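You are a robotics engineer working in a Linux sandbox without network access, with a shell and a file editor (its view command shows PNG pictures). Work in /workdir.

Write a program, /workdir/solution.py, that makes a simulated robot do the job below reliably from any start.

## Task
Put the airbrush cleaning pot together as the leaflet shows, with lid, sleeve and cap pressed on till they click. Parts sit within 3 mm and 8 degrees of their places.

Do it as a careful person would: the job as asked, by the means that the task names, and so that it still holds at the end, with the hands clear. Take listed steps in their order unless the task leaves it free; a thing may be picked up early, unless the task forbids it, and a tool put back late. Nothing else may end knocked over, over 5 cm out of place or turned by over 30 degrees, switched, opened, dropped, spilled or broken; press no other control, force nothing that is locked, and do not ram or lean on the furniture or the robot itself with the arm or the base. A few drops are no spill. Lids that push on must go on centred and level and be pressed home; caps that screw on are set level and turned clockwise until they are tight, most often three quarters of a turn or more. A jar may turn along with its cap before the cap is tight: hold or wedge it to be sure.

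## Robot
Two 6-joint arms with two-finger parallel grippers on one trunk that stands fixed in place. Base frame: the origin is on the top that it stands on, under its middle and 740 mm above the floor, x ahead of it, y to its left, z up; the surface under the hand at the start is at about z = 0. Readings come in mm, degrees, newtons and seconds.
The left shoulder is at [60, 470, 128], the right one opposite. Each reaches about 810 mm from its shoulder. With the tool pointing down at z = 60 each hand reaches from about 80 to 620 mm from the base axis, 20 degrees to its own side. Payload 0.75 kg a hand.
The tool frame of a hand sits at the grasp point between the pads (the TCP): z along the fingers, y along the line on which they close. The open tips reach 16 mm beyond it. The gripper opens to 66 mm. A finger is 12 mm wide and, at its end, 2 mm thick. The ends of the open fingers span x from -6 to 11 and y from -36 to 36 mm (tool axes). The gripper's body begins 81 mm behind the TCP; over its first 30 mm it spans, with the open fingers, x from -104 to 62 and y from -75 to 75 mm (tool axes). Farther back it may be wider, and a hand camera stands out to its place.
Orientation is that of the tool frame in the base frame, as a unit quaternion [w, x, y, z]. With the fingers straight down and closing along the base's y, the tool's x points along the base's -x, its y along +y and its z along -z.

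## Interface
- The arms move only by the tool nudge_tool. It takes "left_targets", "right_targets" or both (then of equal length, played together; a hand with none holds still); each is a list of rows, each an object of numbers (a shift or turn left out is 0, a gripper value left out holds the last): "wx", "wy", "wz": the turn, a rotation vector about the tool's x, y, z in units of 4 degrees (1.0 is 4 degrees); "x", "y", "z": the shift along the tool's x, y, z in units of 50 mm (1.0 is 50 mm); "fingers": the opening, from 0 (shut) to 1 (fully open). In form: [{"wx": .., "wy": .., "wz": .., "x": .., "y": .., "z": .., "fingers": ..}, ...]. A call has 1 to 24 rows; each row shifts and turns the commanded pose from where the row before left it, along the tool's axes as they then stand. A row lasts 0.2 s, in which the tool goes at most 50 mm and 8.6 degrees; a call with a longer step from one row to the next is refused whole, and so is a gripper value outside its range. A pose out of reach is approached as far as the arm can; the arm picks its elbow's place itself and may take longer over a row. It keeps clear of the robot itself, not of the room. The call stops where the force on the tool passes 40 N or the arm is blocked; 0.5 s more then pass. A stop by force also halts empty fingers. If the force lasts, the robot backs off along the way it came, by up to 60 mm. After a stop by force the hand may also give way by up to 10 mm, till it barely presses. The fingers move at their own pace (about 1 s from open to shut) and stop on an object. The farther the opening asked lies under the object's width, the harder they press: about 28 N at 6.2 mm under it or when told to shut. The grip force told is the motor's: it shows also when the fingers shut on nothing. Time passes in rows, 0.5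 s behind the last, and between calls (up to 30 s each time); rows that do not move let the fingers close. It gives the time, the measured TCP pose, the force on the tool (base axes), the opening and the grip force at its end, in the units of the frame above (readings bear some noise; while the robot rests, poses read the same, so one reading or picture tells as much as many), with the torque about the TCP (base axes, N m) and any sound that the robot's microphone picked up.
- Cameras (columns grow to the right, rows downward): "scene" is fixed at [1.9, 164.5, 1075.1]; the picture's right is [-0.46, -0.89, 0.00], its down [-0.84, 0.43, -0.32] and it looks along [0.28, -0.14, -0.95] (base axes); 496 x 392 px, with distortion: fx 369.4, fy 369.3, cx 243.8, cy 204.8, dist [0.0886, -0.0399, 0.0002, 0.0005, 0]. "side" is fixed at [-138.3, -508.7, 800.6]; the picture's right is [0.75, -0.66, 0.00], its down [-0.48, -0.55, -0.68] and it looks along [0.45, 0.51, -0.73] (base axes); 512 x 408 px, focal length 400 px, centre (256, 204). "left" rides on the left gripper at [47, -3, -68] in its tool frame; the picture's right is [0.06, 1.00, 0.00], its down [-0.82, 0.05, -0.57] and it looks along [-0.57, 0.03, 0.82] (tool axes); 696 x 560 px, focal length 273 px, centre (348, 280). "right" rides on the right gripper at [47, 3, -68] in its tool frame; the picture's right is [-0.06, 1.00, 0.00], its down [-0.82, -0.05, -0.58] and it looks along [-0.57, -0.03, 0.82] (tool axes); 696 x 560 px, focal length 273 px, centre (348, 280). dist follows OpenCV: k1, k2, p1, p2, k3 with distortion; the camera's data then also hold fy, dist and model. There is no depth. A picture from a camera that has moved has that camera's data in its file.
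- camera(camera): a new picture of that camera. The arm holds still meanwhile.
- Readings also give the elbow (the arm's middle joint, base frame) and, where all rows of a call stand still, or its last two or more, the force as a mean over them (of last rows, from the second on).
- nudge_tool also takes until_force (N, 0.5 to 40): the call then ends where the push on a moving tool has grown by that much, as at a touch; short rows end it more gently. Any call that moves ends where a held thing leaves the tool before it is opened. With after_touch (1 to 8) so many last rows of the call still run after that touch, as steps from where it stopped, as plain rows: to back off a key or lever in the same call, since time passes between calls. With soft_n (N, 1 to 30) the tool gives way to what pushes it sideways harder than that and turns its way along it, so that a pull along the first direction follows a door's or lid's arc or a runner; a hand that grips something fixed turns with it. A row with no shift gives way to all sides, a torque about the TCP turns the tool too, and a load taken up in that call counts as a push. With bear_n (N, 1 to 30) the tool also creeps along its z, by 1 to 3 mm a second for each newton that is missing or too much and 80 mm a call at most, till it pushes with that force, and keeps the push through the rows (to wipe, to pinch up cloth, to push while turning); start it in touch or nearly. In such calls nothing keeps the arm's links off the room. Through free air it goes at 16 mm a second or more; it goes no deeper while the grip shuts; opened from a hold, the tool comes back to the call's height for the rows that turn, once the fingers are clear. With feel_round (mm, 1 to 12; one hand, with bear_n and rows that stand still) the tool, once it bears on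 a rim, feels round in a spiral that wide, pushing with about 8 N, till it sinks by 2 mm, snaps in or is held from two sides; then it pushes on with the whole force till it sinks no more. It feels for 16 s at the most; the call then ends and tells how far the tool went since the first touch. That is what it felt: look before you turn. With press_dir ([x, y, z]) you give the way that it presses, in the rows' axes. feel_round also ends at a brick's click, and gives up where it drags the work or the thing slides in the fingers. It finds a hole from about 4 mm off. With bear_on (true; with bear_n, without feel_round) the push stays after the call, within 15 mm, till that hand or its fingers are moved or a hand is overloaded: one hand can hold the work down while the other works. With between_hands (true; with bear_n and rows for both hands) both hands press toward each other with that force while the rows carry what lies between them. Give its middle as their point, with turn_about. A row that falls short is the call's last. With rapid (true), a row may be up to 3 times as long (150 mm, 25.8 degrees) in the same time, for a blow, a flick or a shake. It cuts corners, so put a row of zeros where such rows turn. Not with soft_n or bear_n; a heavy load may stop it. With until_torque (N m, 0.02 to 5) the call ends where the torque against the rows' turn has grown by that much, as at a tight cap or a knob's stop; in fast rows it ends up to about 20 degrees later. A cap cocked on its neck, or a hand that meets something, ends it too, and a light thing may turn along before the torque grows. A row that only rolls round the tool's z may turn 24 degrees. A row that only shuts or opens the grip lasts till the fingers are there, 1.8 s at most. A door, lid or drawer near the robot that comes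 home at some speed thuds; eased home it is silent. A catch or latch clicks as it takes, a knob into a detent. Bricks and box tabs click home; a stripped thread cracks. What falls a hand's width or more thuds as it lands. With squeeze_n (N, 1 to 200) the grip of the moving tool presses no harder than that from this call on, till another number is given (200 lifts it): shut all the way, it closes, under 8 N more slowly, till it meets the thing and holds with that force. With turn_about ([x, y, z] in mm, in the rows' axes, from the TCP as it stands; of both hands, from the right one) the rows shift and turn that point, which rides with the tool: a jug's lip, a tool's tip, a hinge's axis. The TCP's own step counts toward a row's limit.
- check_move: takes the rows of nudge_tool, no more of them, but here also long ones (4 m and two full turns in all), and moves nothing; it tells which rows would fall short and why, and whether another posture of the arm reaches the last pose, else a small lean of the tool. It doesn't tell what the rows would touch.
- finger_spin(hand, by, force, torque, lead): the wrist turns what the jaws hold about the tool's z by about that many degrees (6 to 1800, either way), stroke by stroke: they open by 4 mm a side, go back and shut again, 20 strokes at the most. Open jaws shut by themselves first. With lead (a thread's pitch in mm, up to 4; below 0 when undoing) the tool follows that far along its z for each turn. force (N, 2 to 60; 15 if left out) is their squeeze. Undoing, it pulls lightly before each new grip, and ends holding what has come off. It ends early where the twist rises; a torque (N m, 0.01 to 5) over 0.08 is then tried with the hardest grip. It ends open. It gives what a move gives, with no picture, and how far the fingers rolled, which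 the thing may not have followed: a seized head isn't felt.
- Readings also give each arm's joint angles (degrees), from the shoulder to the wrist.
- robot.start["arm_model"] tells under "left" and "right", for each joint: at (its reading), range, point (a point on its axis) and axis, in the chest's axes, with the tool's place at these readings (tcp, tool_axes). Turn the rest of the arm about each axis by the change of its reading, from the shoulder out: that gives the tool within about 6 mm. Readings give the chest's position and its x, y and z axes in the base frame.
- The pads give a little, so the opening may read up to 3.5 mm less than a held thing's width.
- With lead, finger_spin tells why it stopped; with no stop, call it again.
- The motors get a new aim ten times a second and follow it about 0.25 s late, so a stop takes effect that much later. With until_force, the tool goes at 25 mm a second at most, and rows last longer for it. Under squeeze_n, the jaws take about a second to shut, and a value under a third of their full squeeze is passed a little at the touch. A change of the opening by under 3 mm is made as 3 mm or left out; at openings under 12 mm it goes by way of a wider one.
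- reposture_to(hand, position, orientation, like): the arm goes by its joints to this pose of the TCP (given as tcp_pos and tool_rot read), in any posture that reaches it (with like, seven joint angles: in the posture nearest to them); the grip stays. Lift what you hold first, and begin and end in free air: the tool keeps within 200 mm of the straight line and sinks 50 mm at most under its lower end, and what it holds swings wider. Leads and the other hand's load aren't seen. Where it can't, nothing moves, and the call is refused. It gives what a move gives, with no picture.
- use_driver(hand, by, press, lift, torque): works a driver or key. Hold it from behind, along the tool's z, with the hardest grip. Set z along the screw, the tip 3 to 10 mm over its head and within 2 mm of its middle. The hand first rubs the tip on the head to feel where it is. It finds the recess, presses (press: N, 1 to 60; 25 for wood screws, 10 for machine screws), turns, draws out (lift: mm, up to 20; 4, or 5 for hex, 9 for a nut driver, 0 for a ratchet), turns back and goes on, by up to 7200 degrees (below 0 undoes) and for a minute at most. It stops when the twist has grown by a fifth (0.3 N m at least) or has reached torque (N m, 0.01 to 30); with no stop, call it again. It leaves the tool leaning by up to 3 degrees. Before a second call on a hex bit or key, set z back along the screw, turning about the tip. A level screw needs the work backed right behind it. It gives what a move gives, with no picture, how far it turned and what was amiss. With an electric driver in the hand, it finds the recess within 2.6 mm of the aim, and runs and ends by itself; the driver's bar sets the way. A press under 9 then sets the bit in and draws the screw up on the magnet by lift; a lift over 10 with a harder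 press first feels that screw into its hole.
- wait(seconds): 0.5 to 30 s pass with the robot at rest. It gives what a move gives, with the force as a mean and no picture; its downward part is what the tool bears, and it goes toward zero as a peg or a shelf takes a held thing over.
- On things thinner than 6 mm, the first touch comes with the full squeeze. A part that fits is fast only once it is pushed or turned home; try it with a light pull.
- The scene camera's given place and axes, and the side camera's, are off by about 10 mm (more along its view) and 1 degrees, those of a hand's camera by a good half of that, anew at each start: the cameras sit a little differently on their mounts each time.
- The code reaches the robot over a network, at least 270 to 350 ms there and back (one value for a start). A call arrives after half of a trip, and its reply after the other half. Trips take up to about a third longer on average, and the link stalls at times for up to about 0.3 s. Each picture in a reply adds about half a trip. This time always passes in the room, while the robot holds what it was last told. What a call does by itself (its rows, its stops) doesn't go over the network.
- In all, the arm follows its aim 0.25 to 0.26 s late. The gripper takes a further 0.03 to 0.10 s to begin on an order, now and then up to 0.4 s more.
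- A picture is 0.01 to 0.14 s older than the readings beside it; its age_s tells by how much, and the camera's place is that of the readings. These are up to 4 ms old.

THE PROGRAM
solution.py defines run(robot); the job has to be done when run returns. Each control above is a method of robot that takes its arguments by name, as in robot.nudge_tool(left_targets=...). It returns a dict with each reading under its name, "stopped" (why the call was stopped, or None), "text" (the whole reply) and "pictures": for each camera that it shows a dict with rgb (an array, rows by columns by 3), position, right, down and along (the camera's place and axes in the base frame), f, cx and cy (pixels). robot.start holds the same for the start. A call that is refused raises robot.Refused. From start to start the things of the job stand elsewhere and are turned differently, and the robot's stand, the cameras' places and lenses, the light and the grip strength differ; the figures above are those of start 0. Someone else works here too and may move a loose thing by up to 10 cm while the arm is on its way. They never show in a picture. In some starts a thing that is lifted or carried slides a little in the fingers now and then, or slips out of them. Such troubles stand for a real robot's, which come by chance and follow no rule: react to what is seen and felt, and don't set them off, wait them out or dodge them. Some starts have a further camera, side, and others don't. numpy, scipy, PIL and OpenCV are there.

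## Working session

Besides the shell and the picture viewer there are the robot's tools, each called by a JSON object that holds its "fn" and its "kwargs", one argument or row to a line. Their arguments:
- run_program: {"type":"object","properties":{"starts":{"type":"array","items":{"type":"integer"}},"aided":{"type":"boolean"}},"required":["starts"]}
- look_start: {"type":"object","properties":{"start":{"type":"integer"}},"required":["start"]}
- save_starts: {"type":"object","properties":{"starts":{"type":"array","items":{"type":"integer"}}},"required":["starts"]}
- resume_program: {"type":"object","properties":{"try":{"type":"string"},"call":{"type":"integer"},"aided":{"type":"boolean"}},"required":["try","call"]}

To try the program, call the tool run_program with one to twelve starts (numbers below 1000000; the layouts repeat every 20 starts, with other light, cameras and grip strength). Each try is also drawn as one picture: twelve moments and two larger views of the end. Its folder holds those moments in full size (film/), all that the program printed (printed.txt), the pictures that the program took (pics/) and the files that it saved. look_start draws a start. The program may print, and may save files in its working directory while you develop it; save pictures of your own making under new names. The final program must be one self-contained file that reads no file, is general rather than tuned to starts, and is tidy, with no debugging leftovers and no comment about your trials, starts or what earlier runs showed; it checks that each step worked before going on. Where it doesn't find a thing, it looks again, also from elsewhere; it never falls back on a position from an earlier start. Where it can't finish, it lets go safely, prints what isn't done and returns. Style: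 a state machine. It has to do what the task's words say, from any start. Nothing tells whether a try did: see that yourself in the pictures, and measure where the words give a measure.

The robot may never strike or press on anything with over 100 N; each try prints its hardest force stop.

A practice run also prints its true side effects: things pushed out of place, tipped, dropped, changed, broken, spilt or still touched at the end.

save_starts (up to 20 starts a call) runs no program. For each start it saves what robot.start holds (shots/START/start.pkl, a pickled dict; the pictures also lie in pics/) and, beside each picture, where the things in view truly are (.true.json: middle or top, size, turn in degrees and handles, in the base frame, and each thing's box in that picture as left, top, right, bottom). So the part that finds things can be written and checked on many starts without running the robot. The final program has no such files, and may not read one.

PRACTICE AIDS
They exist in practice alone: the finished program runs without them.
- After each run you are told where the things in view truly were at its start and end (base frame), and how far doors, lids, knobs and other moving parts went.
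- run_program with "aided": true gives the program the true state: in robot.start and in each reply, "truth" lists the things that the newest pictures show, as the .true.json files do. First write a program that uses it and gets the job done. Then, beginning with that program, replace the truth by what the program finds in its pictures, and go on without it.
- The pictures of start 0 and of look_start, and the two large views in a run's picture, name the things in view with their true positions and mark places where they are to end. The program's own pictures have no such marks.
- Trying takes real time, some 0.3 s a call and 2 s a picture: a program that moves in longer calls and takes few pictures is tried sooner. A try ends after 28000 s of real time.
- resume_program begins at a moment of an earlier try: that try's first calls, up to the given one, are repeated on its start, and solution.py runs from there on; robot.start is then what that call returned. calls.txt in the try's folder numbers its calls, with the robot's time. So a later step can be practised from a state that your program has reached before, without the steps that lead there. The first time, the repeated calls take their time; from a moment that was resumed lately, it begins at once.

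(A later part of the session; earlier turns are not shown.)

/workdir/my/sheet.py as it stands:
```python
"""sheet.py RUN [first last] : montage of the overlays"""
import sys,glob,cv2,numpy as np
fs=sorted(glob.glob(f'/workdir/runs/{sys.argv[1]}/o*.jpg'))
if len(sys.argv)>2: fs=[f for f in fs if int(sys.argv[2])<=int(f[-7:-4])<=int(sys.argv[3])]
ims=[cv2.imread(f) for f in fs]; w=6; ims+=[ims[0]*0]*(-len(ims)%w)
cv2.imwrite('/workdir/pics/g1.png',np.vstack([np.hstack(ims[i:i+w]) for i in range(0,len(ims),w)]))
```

```bash
cd /workdir; cat runs/008_start1/log.txt runs/008_start2/log.txt; python my/sheet.py 008_start1; ls runs/008_start1/film; wc -l solution.py
```

```text
== survey None call 0 t 0
      call 1 {} None ["left joints allow a turn about the tool's z of: [220.0, -120.0]"]
      call 2 {} None ["left joints allow a turn about the tool's z of: [170.0, -170.0]"]
      call 3 {} None ["right joints allow a turn about the tool's z of: [120.0, -220.0]"]
      call 4 {} None ["right joints allow a turn about the tool's z of: [170.0, -170.0]"]
      call 5 {} None ["left joints allow a turn about the tool's z of: [210.0, -130.0]"]
      call 7 {} None ["left joints allow a turn about the tool's z of: [150.0, -190.0]"]
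      call 9 {} None ["left joints allow a turn about the tool's z of: [240.0, -110.0]"]
      call 11 {} None ["left joints allow a turn about the tool's z of: [130.0, -210.0]"]
      call 13 {} None ["left joints allow a turn about the tool's z of: [160.0, -180.0]"]
      call 15 {} None ["left joints allow a turn about the tool's z of: [230.0, -110.0]"]
      call 17 {} None ["left joints allow a turn about the tool's z of: [180.0, -160.0]"]
      call 19 {} None ['left hand out of reach, approached as far as the arm can: row 2 (row 2: joint 5 at its end (1 is at the shoulder); short by 7.0 mm and 0.0 degrees)', "left joints allow a turn about the tool's z of: [180.0, -160.0]"]
      call 20 {} None ["left joints allow a turn about the tool's z of: [170.0, -170.0]"]
      call 21 {} None ["right joints allow a turn about the tool's z of: [130.0, -210.0]"]
      call 23 {} None ["right joints allow a turn about the tool's z of: [190.0, -150.0]"]
      call 25 {} None ["right joints allow a turn about the tool's z of: [110.0, -240.0]"]
      call 27 {} None ["right joints allow a turn about the tool's z of: [210.0, -130.0]"]
      call 29 {} None ["right joints allow a turn about the tool's z of: [180.0, -160.0]"]
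      call 31 {} None ["right joints allow a turn about the tool's z of: [110.0, -230.0]"]
      call 33 {} None ["right joints allow a turn about the tool's z of: [160.0, -180.0]"]
      call 35 {} None ['right hand out of reach, approached as far as the arm can: row 2 (row 2: joint 5 at its end (1 is at the shoulder); short by 11.0 mm and 0.0 degrees)', "right joints allow a turn about the tool's z of: [160.0, -180.0]"]
      call 36 {} None ["right joints allow a turn about the tool's z of: [170.0, -170.0]"]
jar [297.5  35.5  12. ] [291.99  39.24  12.13] 0 1 0.8 0.52
lid [325.  170.5  12. ] [326.4  167.78  12.18] -90 1 0.94 0.95
lid [325.  170.5  12. ] [326.41 167.78  12.2 ] 91 1 0.73 0.88
lid [325.  170.5  12. ] [326.4  167.79  12.2 ] 92 1 0.73 0.88
sleeve [ 277.5 -222.    12. ] [ 293.06 -217.94   21.05] -164 0 1.0 1.0
sleeve [ 277.5 -222.    12. ] [ 293.06 -217.97   21.05] -164 0 1.0 1.0
sleeve [ 277.5 -222.    12. ] [ 293.05 -217.92   21.05] -164 0 1.0 1.0
rest [297.5 275.5  12. ] [345.51 287.6   17.69] -165 0 0.93 0.82
rest [297.5 275.5  12. ] [345.51 287.59  17.69] -165 0 0.93 0.82
rest [297.5 275.5  12. ] [343.98 291.81  17.53] -158 0 0.63 0.76
felt [287.5 -62.   12. ] [291.67 -63.41  11.91] 0 1 0.79 0.72
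felt [287.5 -62.   12. ] [290.87 -73.95  23.27] 91 0 0.42 0.69
felt [287.5 -62.   12. ] [290.63 -53.95  23.27] -89 0 0.42 0.69
cap [427.5  78.   12. ] [422.7   76.36  11.98] 0 1 0.93 0.89
cap [427.5  78.   12. ] [406.25  77.39  31.03] -4 0 0.31 0.83
cap [427.5  78.   12. ] [406.58  79.36  31.23] -11 0 0.36 0.82
== choose None call 36 t 71.5
== approach lid call 36 t 71.5
      call 37 {} None ["left joints allow a turn about the tool's z of: [170.0, -170.0]"]
   0 spot jar 0.97 0.46 0.16 0.25
      call 39 {} None ["left joints allow a turn about the tool's z of: [170.0, -180.0]"]
plan lid left 1.5 lean  0 bend 92 q4   -1 q5  59 q6    3 | lean  0 bend 58 q4   -1 q5  82 q6   -8 |
      call 40 {'squeeze_n': 200} None ["left joints allow a turn about the tool's z of: [170.0, -180.0]"]
      call 41 {} None ["left joints allow a turn about the tool's z of: [170.0, -170.0]"]
   1 spot lid 0.96 0.98 0.13 0.08
== pick lid call 42 t 99.5
      call 43 {'squeeze_n': 200} None ["left joints allow a turn about the tool's z of: [170.0, -170.0]"]
      call 44 {} None ["left joints allow a turn about the tool's z of: [170.0, -170.0]"]
      call 45 {} None ["left joints allow a turn about the tool's z of: [170.0, -170.0]"]
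      call 46 {} None ["left joints allow a turn about the tool's z of: [170.0, -170.0]"]
      call 47 {} None ["left joints allow a turn about the tool's z of: [170.0, -170.0]"]
      call 48 {'squeeze_n': 28} None ["left joints allow a turn about the tool's z of: [170.0, -170.0]"]
grip [ 0.27  0.54 -0.36] 30.5 27.2 [ 3.6 -2.3  8.3]
      call 49 {} None ["left joints allow a turn about the tool's z of: [170.0, -170.0]"]
   2 held lid 0.94 [ 0.98  0.81  0.33  0.6  -0.67  0.15]
== carry lid call 50 t 110.4
      call 51 {} stopped in row 9 (left hand): the held thing left the tool; the commanded pose is now the measured one ["left joints allow a turn about the tool's z of: [180.0, -170.0]", 'stopped in row 9 (left hand): the held thing left the tool; the commanded pose is now the measured one']
== survey None call 0 t 0
      call 1 {} None ["left joints allow a turn about the tool's z of: [230.0, -110.0]"]
      call 2 {} None ["left joints allow a turn about the tool's z of: [170.0, -170.0]"]
      call 3 {} None ["right joints allow a turn about the tool's z of: [120.0, -220.0]"]
      call 4 {} None ["right joints allow a turn about the tool's z of: [170.0, -170.0]"]
      call 5 {} None ["left joints allow a turn about the tool's z of: [210.0, -130.0]"]
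      call 7 {} None ["left joints allow a turn about the tool's z of: [150.0, -190.0]"]
      call 9 {} None ["left joints allow a turn about the tool's z of: [240.0, -100.0]"]
      call 11 {} None ["left joints allow a turn about the tool's z of: [130.0, -210.0]"]
      call 13 {} None ["left joints allow a turn about the tool's z of: [160.0, -180.0]"]
      call 15 {} None ["left joints allow a turn about the tool's z of: [240.0, -110.0]"]
      call 17 {} None ["left joints allow a turn about the tool's z of: [180.0, -160.0]"]
      call 19 {} None ["left joints allow a turn about the tool's z of: [180.0, -160.0]"]
      call 20 {} None ["left joints allow a turn about the tool's z of: [170.0, -170.0]"]
      call 21 {} None ["right joints allow a turn about the tool's z of: [140.0, -210.0]"]
      call 23 {} None ["right joints allow a turn about the tool's z of: [190.0, -150.0]"]
      call 25 {} None ["right joints allow a turn about the tool's z of: [100.0, -240.0]"]
      call 27 {} None ["right joints allow a turn about the tool's z of: [210.0, -130.0]"]
      call 29 {} None ["right joints allow a turn about the tool's z of: [190.0, -160.0]"]
      call 31 {} None ["right joints allow a turn about the tool's z of: [110.0, -240.0]"]
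      call 33 {} None ["right joints allow a turn about the tool's z of: [160.0, -180.0]"]
      call 35 {} None ["right joints allow a turn about the tool's z of: [160.0, -180.0]"]
      call 36 {} None ["right joints allow a turn about the tool's z of: [170.0, -170.0]"]
jar [334.5  10.   12. ] [335.43  11.94  12.13] 0 1 0.72 0.5
jar [ 119.5 -155.    12. ] [ 100.72 -138.8    11.9 ] 0 1 0.11 0.42
jar [234.5 330.   12. ] [226.15 306.11  11.82] 0 1 0.15 0.27
lid [212. 160.  12.] [211.54 161.5   11.98] -79 1 0.95 0.96
lid [212. 160.  12.] [211.55 161.52  11.94] 101 1 0.72 0.9
lid [212. 160.  12.] [211.54 161.5   11.98] -79 1 0.95 0.96
sleeve [172. -95.  12.] [ 171.71 -111.21   21.23] 90 0 0.96 1.0
sleeve [172. -95.  12.] [ 171.72 -111.21   21.23] 90 0 0.96 1.0
sleeve [172. -95.  12.] [ 171.7  -111.21   21.23] 90 0 0.96 1.0
rest [197.  257.5  12. ] [243.89 269.56  17.87] -164 0 0.82 0.78
rest [197.  257.5  12. ] [243.91 269.49  17.89] -164 0 0.82 0.77
rest [197.  257.5  12. ] [242.44 275.8   17.32] -156 0 0.47 0.63
felt [ 357. -105.   12.] [ 349.51 -103.88   12.  ] 0 1 0.89 0.74
felt [ 357. -105.   12.] [ 357.11 -107.49   23.87] 153 0 0.57 0.68
felt [ 357. -105.   12.] [339.31 -98.39  23.88] -27 0 0.57 0.68
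cap [312. 115.  12.] [308.67 110.92  11.81] 0 1 0.99 0.86
cap [312. 115.  12.] [293.3  102.84  30.37] 28 0 0.38 0.81
cap [312. 115.  12.] [294.43  99.36  30.56] 39 0 0.41 0.8
== choose None call 36 t 72.3
== approach lid call 36 t 72.3
      call 37 {} None ["left joints allow a turn about the tool's z of: [160.0, -180.0]"]
   0 spot jar 0.88 0.76 0.71 0.55
      call 39 {} None ["left joints allow a turn about the tool's z of: [160.0, -180.0]"]
plan lid left 1.73 lean 10 bend114 q4   -0 q5  43 q6  -14 | lean 10 bend 56 q4   -5 q5  74 q6    9 |
      call 40 {'squeeze_n': 200} None ["left joints allow a turn about the tool's z of: [160.0, -180.0]"]
      call 41 {} None ["left joints allow a turn about the tool's z of: [180.0, -160.0]"]
   1 spot lid 0.94 0.98 0.47 0.1
== pick lid call 42 t 100.5
      call 43 {'squeeze_n': 200} None ["left joints allow a turn about the tool's z of: [180.0, -160.0]"]
      call 44 {} None ["left joints allow a turn about the tool's z of: [190.0, -160.0]"]
      call 45 {} None ["left joints allow a turn about the tool's z of: [190.0, -160.0]"]
      call 46 {} None ["left joints allow a turn about the tool's z of: [190.0, -160.0]"]
      call 47 {} None ["left joints allow a turn about the tool's z of: [190.0, -160.0]"]
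      call 48 {'squeeze_n': 28} None ["left joints allow a turn about the tool's z of: [190.0, -160.0]"]
grip [-0.62 -0.37  0.66] 31.0 25.3 [ 4.6 -7.1  2. ]
      call 49 {} stopped in row 6 (left hand): the held thing left the tool; the commanded pose is now the measured one ["left joints allow a turn about the tool's z of: [180.0, -160.0]", 'stopped in row 6 (left hand): the held thing left the tool; the commanded pose is now the measured one']
00_0s.png
01_11s.png
02_19s.png
03_31s.png
04_36s.png
05_51s.png
06_56s.png
07_68s.png
08_90s.png
09_101s.png
10_108s.png
11_114s.png
1446 solution.py
```

View /workdir/pics/g1.png

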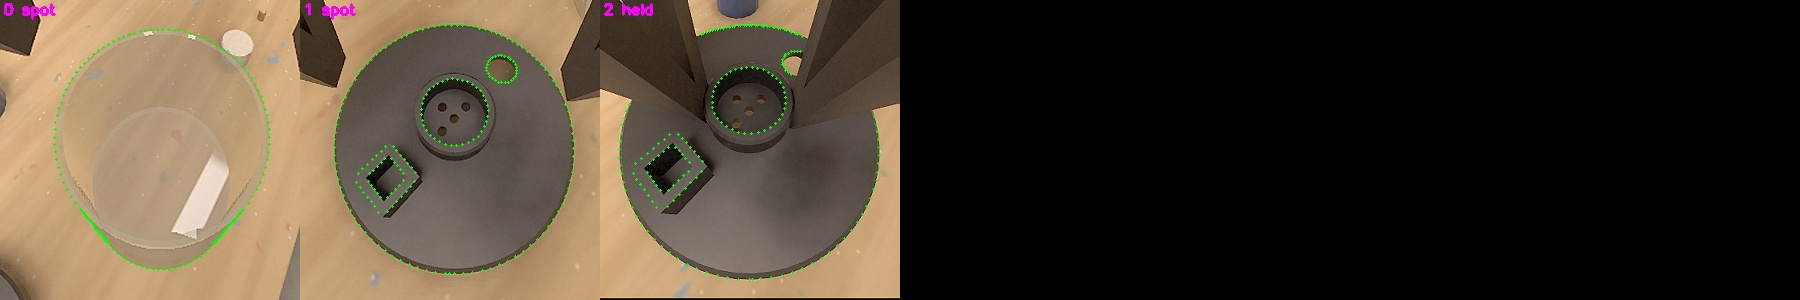

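View /workdir/runs/008_start1/film.png

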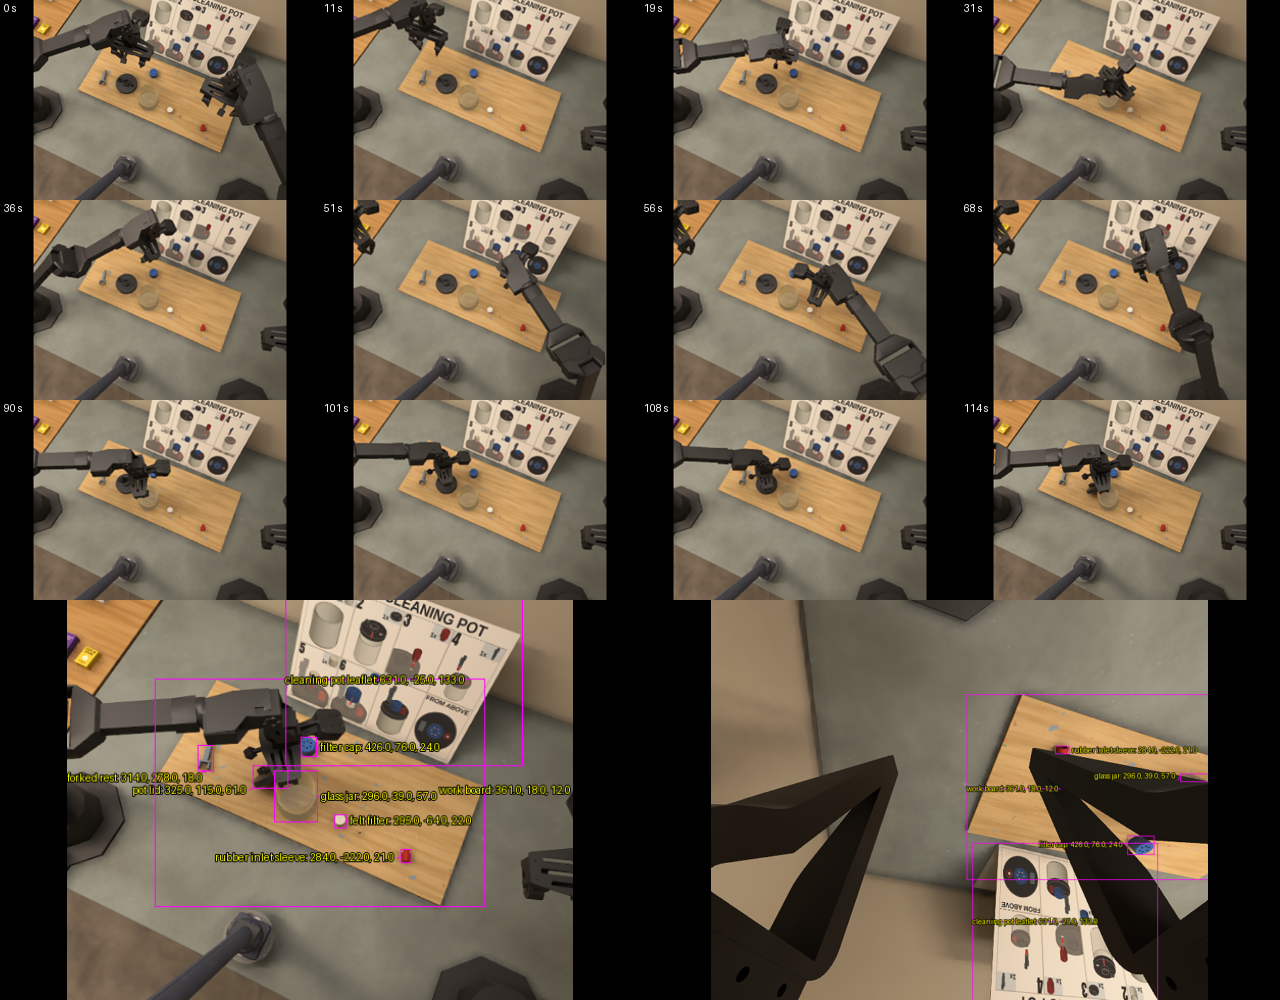

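```bash
cd /workdir; ls; wc -l src/*.py my/devtools.py; cat src/e_arm.py
```

```text
my
pics
runs
shots
solution.py
src
start0
   99 src/a_geometry.py
   83 src/b_chain.py
  225 src/c_camera.py
  157 src/d_calibration.py
  131 src/e_arm.py
  115 src/f_parts.py
  170 src/g_finding.py
  186 src/h_planning.py
  226 src/i_job.py
   53 my/devtools.py
 1445 total
# ---------------------------------------------------------------------------- moving the arms

class Trouble(Exception):
    """A step has not worked."""


class Link:
    """The robot, with its latest readings and all that it has heard."""

    def __init__(self, robot):
        self.robot, self.reply, self.heard = robot, robot.start, []

    def call(self, control, **arguments):
        try:
            reply = getattr(self.robot, control)(**arguments)
        except self.robot.Refused as refusal:
            raise Trouble(f"{control} was refused: {refusal}") from refusal
        called(control, arguments, reply)  # DEV
        if "time" in reply:
            self.reply = reply
        self.heard += [line for line in reply["text"].splitlines() if line.startswith("sound")]
        return reply

    def picture(self, camera):
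        return self.call("camera", camera=camera)["pictures"][camera]


class Arm:
    """Moves one arm to true poses, making up for the droop and the friction of its joints."""

    FRICTION = np.array([0.19, 0.92, 0.42, 0.14, 0.21, 0.21])
    DROOP = np.array([0.0, 1.3, 0.7, 0.0, 0.0, 0.0]) / 500

    def __init__(self, link, side):
        self.link, self.side = link, side
        self.rig = Rig(link.reply, side)
        self.chain = self.rig.chain
        self.play = np.zeros(6)
        self.aim = self.joints - self.droop(self.joints)

    @property
    def joints(self):
        return self.chain.joints(read_pose(self.link.reply, self.side))

    @property
    def tool(self):
        return self.rig.tool(self.joints)

    @property
    def opening(self):
        return self.link.reply[self.side + "_grip_width"]

    @property
    def force(self):
        return np.array(self.link.reply[self.side + "_wrist_force"])

    def droop(self, joints):
        elbow, _, tool = self.chain.links(joints)
        lever = size(tool[:2, 3] - self.chain.shoulder[:2])
        return self.DROOP * (0, lever, lever - (elbow - self.chain.shoulder) @ about(2, joints[0])[:, 0], 0, 0, 0)

    def look(self):
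        return View(self.link.picture(self.side), self.rig, self.opening)

    def send(self, aims, pace=1.0, pause=0, **options):
        """Leads the command through these joint angles.  Returns why it was stopped, or None."""
        path = [self.aim]
        for aim in aims:
            probes = self.chain.tool(np.linspace(path[-1], aim, 9))
            steps = np.array([gap(*pair) for pair in zip(probes, probes[1:])]).max(0) * 8
            path += list(np.linspace(path[-1], aim, 1 + max(1, int(np.ceil(max(steps / (36, 7)) / pace))))[1:])
        path += path[-1:] * pause
        rows = rows_along(self.chain.tool(np.array(path)))
        for first in range(0, len(rows), 24):
            reply = self.link.call("nudge_tool", **{self.side + "_targets": rows[first:first + 24]}, **options)
            if reply["stopped"]:
                self.play = np.zeros(6)
                self.aim = self.joints - self.droop(self.joints)
                return reply["stopped"]
        self.aim = path[-1]
        return None

    def follow(self, path, pace=1.0, pause=1):
        """Moves in free air through these joint readings."""
        aims, last, play = [], self.joints, self.play
        for joints in path:
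            way = np.clip((joints - last) / 0.06, -1, 1)
            play = play + np.abs(way) * (np.sign(way) * self.FRICTION - play)
            aims.append(joints - self.droop(joints) + play)
            step, last = joints - last, joints
        stopped = self.send(aims, pace, pause)
        if stopped:
            raise Trouble(f"the {self.side} arm was stopped: {stopped}")
        wound = np.clip(self.aim + self.droop(self.joints) - self.joints, -self.FRICTION, self.FRICTION)
        self.play = np.where(np.abs(step) > 1.0, np.sign(step) * self.FRICTION, wound)
        self.aim = self.joints - self.droop(self.joints) + self.play

    def line(self, target, pace=1.0, pause=1):
        """Moves the tool straight to a pose."""
        start = self.tool
        count = 1 + int(max(np.array(gap(start, target)) / (15, 6)))
        self.follow(self.rig.joints(between(start, target, np.arange(1, count + 1) / count)), pace, pause)

    def settle(self, target, point=FINGERTIPS, within=(0.5, 0.5, 1.0), tries=8):
        """Corrects until a point of the tool is where it would be at the target pose.  Returns the miss."""
        for left in range(tries, -1, -1):
            tool = self.tool
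            miss = apply(target, point) - apply(tool, point)
            twist = turn_of(target[:3, :3] @ tool[:3, :3].T)
            if not left or size(miss / within) < 1 and size(twist) < 1.0:
                return miss
            slopes = self.chain.jacobian(self.joints, point)
            if size(twist) > 0.8:
                step = np.linalg.solve(slopes, np.r_[miss, twist])
            else:
                step = np.r_[np.linalg.solve(slopes[:3, :3], miss), 0, 0, 0]
            self.follow([self.joints + step], pause=0)

    def fingers(self, opening, squeeze=200):
        self.link.call("nudge_tool", **{self.side + "_targets": [{"fingers": min(opening / OPEN, 1)}]}, squeeze_n=squeeze)

    def bear(self, force, rows=8, **options):
        """Pushes straight down with a force."""
        down = [float(value) for value in -self.tool[2, :3]]
        reply = self.link.call("nudge_tool", **{self.side + "_targets": [{"x": 0.0}] * rows}, bear_n=force,
                               press_dir=down, **options)
        self.play = np.zeros(6)
        self.aim = self.joints - self.droop(self.joints)
        return reply
```

```bash
cd /workdir; cat src/i_job.py; cat src/f_parts.py
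```

```text
# ---------------------------------------------------------------------------- the job

# Places over the board's middle (x, y toward the arm's side, z), azimuth, lean and roll of the first pictures.
SURVEY = [(0, 230, 200, 40, -10, 0), (-20, 190, 145, -20, -22, 8), (40, 130, 150, 55, 15, -10),
          (-40, 70, 150, -35, 10, 0), (20, 10, 190, 0, 25, 12), (-10, -20, 160, 35, 40, 0), (30, 110, 200, 10, -12, -10)]
IN_HAND = (1.0, 0.6, 0.8, 1.5, 4, 1.5)
ON_JAR = (3, 3, 1.0, 0.6, 0.6, 3)


class Job:
    """The state machine: each state is a method that returns the next one."""

    def __init__(self, robot):
        self.link = Link(robot)
        self.arms = [Arm(self.link, side) for side in SIDES]
        self.room = self.part = self.plan = self.held = None
        self.done = []

    # -- helpers

    def park(self, arm):
        way = 1 if arm.side == "left" else -1
        target = pose((260, 410 * way, 260), hand_axes(-20 * way))
        if gap(arm.tool, target)[0] < 30:
            return
        if self.room:
            self.move(arm, target)
        else:
            arm.line(shifted(arm.tool, EZ * max(0, 260 - arm.tool[2, 3])))
            arm.follow([arm.rig.joints(target)])

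    def move(self, arm, target):
        load = (self.part, self.held) if self.held is not None and arm is self.plan.arm else None
        arm.follow(self.room.route(arm, target, load), 0.7 if load else 1.0, pause=2)

    def look_at(self, point, distance, arms=None, **wishes):
        arm, tool = self.room.viewpoint(arms or self.arms, point, distance, **wishes)
        if arm.opening < OPEN - 4:
            arm.fingers(OPEN)
        self.move(arm, tool)
        return arm.look()

    def spot(self, part, views, spread=STANDING):
        """Updates a part's pose from the views.  False if they do not show it near its last place."""
        room, others = self.room, self.room.others(part)
        place, share = fit(part, room.places[part], views, spread, others)
        colour = colour_match(part, place, views, others)
        show("spot", part, place, views, others, share, colour, *gap(place, room.places[part]))  # DEV
        if share < 0.6 or colour < 0.2:
            place = search(part, views, room.board, place[:3, 3], 130, others)
        if place is not None:
            room.places[part] = place
        return place is not None

    def check_hold(self, views):
        self.held, share = fit(self.part, self.held, views, IN_HAND, self.room.others(self.part), held=True)
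        show("held", self.part, self.held, views, self.room.others(self.part), share, deviation(self.plan.grasp @ self.held), held=True)  # DEV

    def seats(self, part):
        """The poses in which the part would be in its place."""
        step = STEPS[part]
        base = self.room.places[step.base]
        if part is LID:
            return pose(base[:3, 3] + step.seat, about(2, np.array([-92.0])))
        return base @ pose(step.seat, about(2, np.arange(0, 360, part.symmetry or 10.0)))

    def seat(self):
        """The seat pose that is turned most nearly like the planned one."""
        step = STEPS[self.part]
        base = self.room.places[step.base]
        spin = heading(self.plan.goal[:3, 0]) - heading(base[:3, 0])
        if self.part is REST:
            spin = 180 * np.round(spin / 180)
        return base @ pose(step.seat, about(2, spin))

    def tool_for(self, place):
        """The tool pose that gives the held part this pose."""
        return place @ inverse(self.held)

    # -- states

    def survey(self):
        middle = Board([View(self.link.reply["pictures"]["scene"])]).middle
        views = []
        for arm in self.arms:
            self.park(arm)
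        for arm, way in zip(self.arms, (1, -1)):
            own = []
            for x, y, z, azimuth, lean, roll in SURVEY:
                place = np.array([middle[0] + x, middle[1] + way * y, z])
                axes = hand_axes(heading(place - arm.chain.shoulder) + way * azimuth, lean) @ about(0, way * roll)
                arm.follow([arm.rig.joints(pose(place, axes))], pause=2)
                own.append(arm.look())
            self.park(arm)
            arm.rig.fit_fingers(own)
            views += own
        Calibration([arm.rig for arm in self.arms], middle).begin(views)
        self.room = Room(Board(views), self.arms)
        board = self.room.board
        for part in (JAR, *STEPS):
            for chosen in (views, views[7:], views[-3:]):
                place = search(part, chosen, board, board.middle, board.HALF + 60, self.room.others(part))
                if place is not None:
                    self.room.places[part] = place
                    break
        return self.choose

    def choose(self):
        self.part = next((part for part in STEPS if part not in self.done), None)
        return self.approach if self.part else self.finish

    def approach(self):
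        part, step, room = self.part, STEPS[self.part], self.room
        if part is LID:
            rim = apply(room.places[JAR], EZ * 70)
            self.spot(JAR, [self.look_at(rim, 170, lean=10, avoid=(JAR,))])
        for _ in range(3):
            for arm in self.arms:
                if not self.plan or arm is not self.plan.arm:
                    self.park(arm)
            self.plan = plan = Plan(room, part, room.places[part], self.seats(part))
            if np.isinf(plan.cost):
                raise Trouble("no plan")
            arm, before = plan.arm, room.places[part]
            log("plan", part.name, arm.side, plan.cost, describe(arm, before @ plan.grasp), describe(arm, plan.goal @ plan.grasp))  # DEV
            self.park(self.arms[1 - self.arms.index(arm)])
            arm.fingers(OPEN)
            self.move(arm, shifted(before @ plan.grasp, EZ * 38))
            if not self.spot(part, [arm.look()]):
                raise Trouble("not found")
            if max(gap(before, room.places[part])) < 6:
                return self.pick
        raise Trouble("it keeps moving")

    def pick(self):
        part, step, arm = self.part, STEPS[self.part], self.plan.arm
        place = self.room.places[part]
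        target = place @ self.plan.grasp
        arm.fingers(step.opening)
        arm.line(shifted(target, EZ * 14), 0.5)
        arm.settle(shifted(target, EZ * 14), within=(1.5, 1.5, 4))
        arm.line(shifted(target, EZ * 1.5), 0.3)
        miss = arm.settle(target, within=(1.2, 1.2, 1.2))
        arm.fingers(0, step.squeeze)
        log("grip", miss, arm.opening, self.link.reply[arm.side + "_grip_force"], arm.force)  # DEV
        self.held = inverse(arm.tool) @ place
        self.held[1, 3] -= apply(self.held, EZ * step.height)[1]
        del self.room.places[part]
        arm.line(shifted(arm.tool, EZ * 40), 0.4, pause=2)
        self.check_hold([arm.look()])
        return self.carry

    def carry(self):
        part, step, arm = self.part, STEPS[self.part], self.plan.arm
        self.move(arm, self.tool_for(shifted(self.seat(), EZ * (step.entry + 22))))
        return self.aim

    def aim(self):
        part, step, arm = self.part, STEPS[self.part], self.plan.arm
        for height in (22, 6):
            if height < 20:
                arm.line(self.tool_for(shifted(self.seat(), EZ * (step.entry + height))), 0.3, pause=2)
            view = arm.look()
            self.check_hold([view])
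            others = self.room.others(step.base) + [(part, view.tool @ self.held)]
            if part is not LID:
                place, share = fit(LID, self.room.places[LID], [view], ON_JAR, others)
                show("lid", LID, place, [view], others, share, deviation(inverse(self.room.places[LID]) @ place))  # DEV
                self.room.places[LID] = place
        return self.insert

    def insert(self):
        part, step, arm = self.part, STEPS[self.part], self.plan.arm
        foot = self.held[:3, 3]
        miss = arm.settle(self.tool_for(shifted(self.seat(), EZ * (step.entry + 3))), foot, (0.5, 0.5, 2), 12)
        where = lambda: deviation(inverse(self.seat()) @ arm.tool @ self.held)
        log("over", miss, where(), arm.force)
        reply = arm.bear(6, 10)
        log("bear", where(), arm.force)
        if where()[2] > step.entry - 3:
            reply = arm.bear(10, 10, feel_round=3)
            log("feel", where(), arm.force)
        if step.clicks:
            for force in (14, 22, 30):
                if self.link.heard:
                    break
                arm.bear(force, 10)
                log("bear", force, where(), arm.force)
        self.check_hold([arm.look()])
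        log("then", where(), self.link.heard)
        self.link.heard = []
        return self.release

    def release(self):
        part, step, arm = self.part, STEPS[self.part], self.plan.arm
        self.room.places[part] = self.seat()
        arm.line(shifted(arm.tool, EZ * 0.5))
        arm.fingers(step.opening)
        self.held = None
        arm.line(arm.tool @ pose(EZ * -30), 0.5)
        arm.fingers(OPEN)
        return self.check

    def check(self):
        part, step, arm = self.part, STEPS[self.part], self.plan.arm
        view = arm.look()
        others = self.room.others(part)
        place, share = fit(part, self.room.places[part], [view], ANY_WAY, others)
        show("check", part, place, [view], others, share, deviation(inverse(self.room.places[part]) @ place))  # DEV
        truth(self)  # DEV
        self.room.places[part] = place
        self.done.append(part)
        return self.choose

    def finish(self):
        for arm in self.arms:
            self.park(arm)


def run(robot):
    job = Job(robot)
    state = job.survey
    job, state = resumed(job, state, robot)  # DEV
    while state:
        checkpoint(job, state)  # DEV
        state = state()
# ---------------------------------------------------------------------------- the parts' shapes

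class Round:
    """A turned solid, or a hole, from its (radius, height) profile.  Sharp rings show even against the part itself."""

    def __init__(self, profile, x=0.0, hollow=False, sharp=()):
        self.radii, self.heights = np.array(profile, float).T
        self.centre, self.hollow = x * EX, hollow
        rings = []
        for index, (radius, height) in enumerate(profile):
            axes = about(2, np.linspace(0, 360, int(16 + 1.8 * radius), endpoint=False))
            rings.append(np.c_[self.centre + axes[..., 0] * radius + EZ * height, axes[..., 1],
                               np.full(len(axes), index in sharp)])
        self.rings = np.vstack(rings)

    def distance(self, points):
        height = points[..., 2]
        beside = np.hypot(points[..., 0] - self.centre[0], points[..., 1]) - np.interp(height, self.heights, self.radii)
        return np.maximum(beside, np.maximum(self.heights[0] - height, height - self.heights[-1]))

    def edges(self, eye):
        """Rows of point (3), tangent (3) and sharpness: the rings, and the flanks as the eye sees them."""
        if self.hollow:
            return self.rings
        heights = np.linspace(self.heights[0], self.heights[-1], 4 + int(np.ptp(self.heights) / 3))[1:-1]
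        radii = np.interp(heights, self.heights, self.radii)
        spread = np.degrees(np.arccos(np.minimum(radii / (size((eye - self.centre)[:2]) + 1e-6), 1)))
        flanks = [np.c_[self.centre + about(2, heading(eye - self.centre) + way * spread)[..., 0] * radii[:, None]
                        + EZ * heights[:, None], np.tile([0, 0, 1, 0], (len(heights), 1))] for way in (-1, 1)]
        return np.vstack([self.rings] + flanks)


class Block:
    """A box, or a square hole.  If sharp, its top edges show even against the part itself."""

    def __init__(self, half, low, high, x=0.0, y=0.0, hollow=False, sharp=False):
        self.centre, self.half = np.array([x, y, (low + high) / 2]), np.array([*half, (high - low) / 2])
        self.hollow = hollow
        lines = []
        for axis, first, second in itertools.product(range(3), (-1, 1), (-1, 1)):
            for share in np.linspace(-1, 1, 4 + int(self.half[axis] / 1.4))[1:-1]:
                corner = np.roll([share, first, second], axis)
                lines.append(np.r_[self.centre + corner * self.half, np.eye(3)[axis], sharp and corner[2] == 1])
        self.lines = np.array(lines)

    def distance(self, points):
        beyond = np.abs(points - self.centre) - self.half
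        return np.maximum(np.maximum(beyond[..., 0], beyond[..., 1]), beyond[..., 2])

    def edges(self, eye):
        return self.lines


class Part:
    """A part's shape in its own axes: the origin under its middle and z up, as it sits in the finished pot."""

    ALONG_RAY = np.r_[0.6, 1.2, np.arange(2, 60, 1.7)][:, None]

    def __init__(self, name, pieces, tilts, tones, symmetry=0):
        """It can lie at the tilts about its y axis; tones bound its colour; symmetry is its period, 0 if round."""
        self.name, self.pieces, self.tilts, self.symmetry = name, pieces, tilts, symmetry
        self.tones = np.array(tones, np.float32).T
        self.skin = np.vstack([piece.edges(EX * 500)[:, :3] for piece in pieces if not piece.hollow])
        self.height, self.radius = self.skin[:, 2].max(), size(self.skin[:, :2]).max()
        self.middle = EZ * self.height / 2

    def distance(self, points):
        """About how far points lie outside the part; below zero within it."""
        distance = np.inf
        for piece in self.pieces:
            own = piece.distance(points)
            distance = np.maximum(distance, -own) if piece.hollow else np.minimum(distance, own)
        return distance

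    def likeness(self, view):
        """How well each pixel's colour suits the part, from 0 to 1."""
        low, high = self.tones
        return np.clip(np.minimum(view.tones - low, high - view.tones) / (0.05, 0.1, 0.15) + 0.5, 0, 1).prod(2, np.float32)

    def lying(self, place, yaw, tilt):
        """Its pose when it rests on a level top with its middle over this place."""
        tipped = about(1, tilt)
        rise = -((self.skin - self.middle) @ tipped[2]).min()
        return pose(place + EZ * rise, about(2, yaw) @ tipped) @ pose(-self.middle)

    def outline(self, eye):
        """Points and tangents of the edges that show from the eye."""
        edges = np.vstack([piece.edges(eye) for piece in self.pieces])
        rays = unit(eye - edges[:, :3])[:, None]
        hidden = self.distance(edges[:, None, :3] + self.ALONG_RAY * rays).min(1) < -0.08
        backed = self.distance(edges[:, None, :3] - self.ALONG_RAY * rays).min(1) < -0.02
        edges = edges[~hidden & ((edges[:, 6] > 0) | ~backed)]
        return edges[:, :3], edges[:, 3:6]


LID_TOP, COLLAR_TOP, SOCKET_TOP, SOCKET_X, HOLE_X = 14.0, 25.0, 28.0, -32.0, 31.5
JAR = Part("jar", [Round([(44, 0), (44, 90)])], (0,), [(-0.17, -0.045), (0.0, 0.27), (-0.45, 0.15)])
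LID = Part("lid", [Round([(48.4, 0), (48.4, 12.5), (46.9, LID_TOP)]),
                   Round([(15.4, LID_TOP - 1), (15.4, 23.8), (14.2, COLLAR_TOP)]),
                   Block((7.5, 7.5), LID_TOP - 1, SOCKET_TOP, SOCKET_X, sharp=True),
                   Round([(12.7, LID_TOP), (12.7, COLLAR_TOP)], hollow=True, sharp=[1]),
                   Block((4.7, 4.7), LID_TOP, SOCKET_TOP, SOCKET_X, hollow=True, sharp=True),
                   Round([(6.9, 10), (6.9, LID_TOP)], HOLE_X, hollow=True, sharp=[1])],
           (0,), [(-0.3, 0.0), (0.15, 0.55), (-9, -0.45)], 360)
SLEEVE = Part("sleeve", [Round([(5.4, 0), (6.65, 1.5), (6.65, 9.5)]),
                         Round([(9.4, 9), (9.4, 26.2), (8.6, 27)], sharp=[0])],
              (0, 90, 180), [(0.5, 9), (-9, 9), (-9, 0)])
REST = Part("rest", [Block((4.25, 4.25), 0, 15), Block((5.65, 5.65), 14.2, 53), Block((5.75, 12.55), 52, 56.3),
                     Block((5.7, 2.1), 55, 71.5, y=10.45), Block((5.7, 2.1), 55, 71.5, y=-10.45)],
            (90,), [(-0.36, -0.13), (0.2, 0.6), (-1.2, 0.2)], 180)
FELT = Part("felt", [Round([(11.3, 0), (12.1, 0.8), (12.1, 19.2), (11.3, 20)])],
            (0, 90), [(-0.28, -0.06), (0.1, 0.42), (0.0, 9)])
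CAP = Part("cap", [Round([(19.35, 0), (19.35, 22.5), (17.9, 24)])], (0, 90), [(-9, -0.33), (0.5, 9), (-9, 9)])
```

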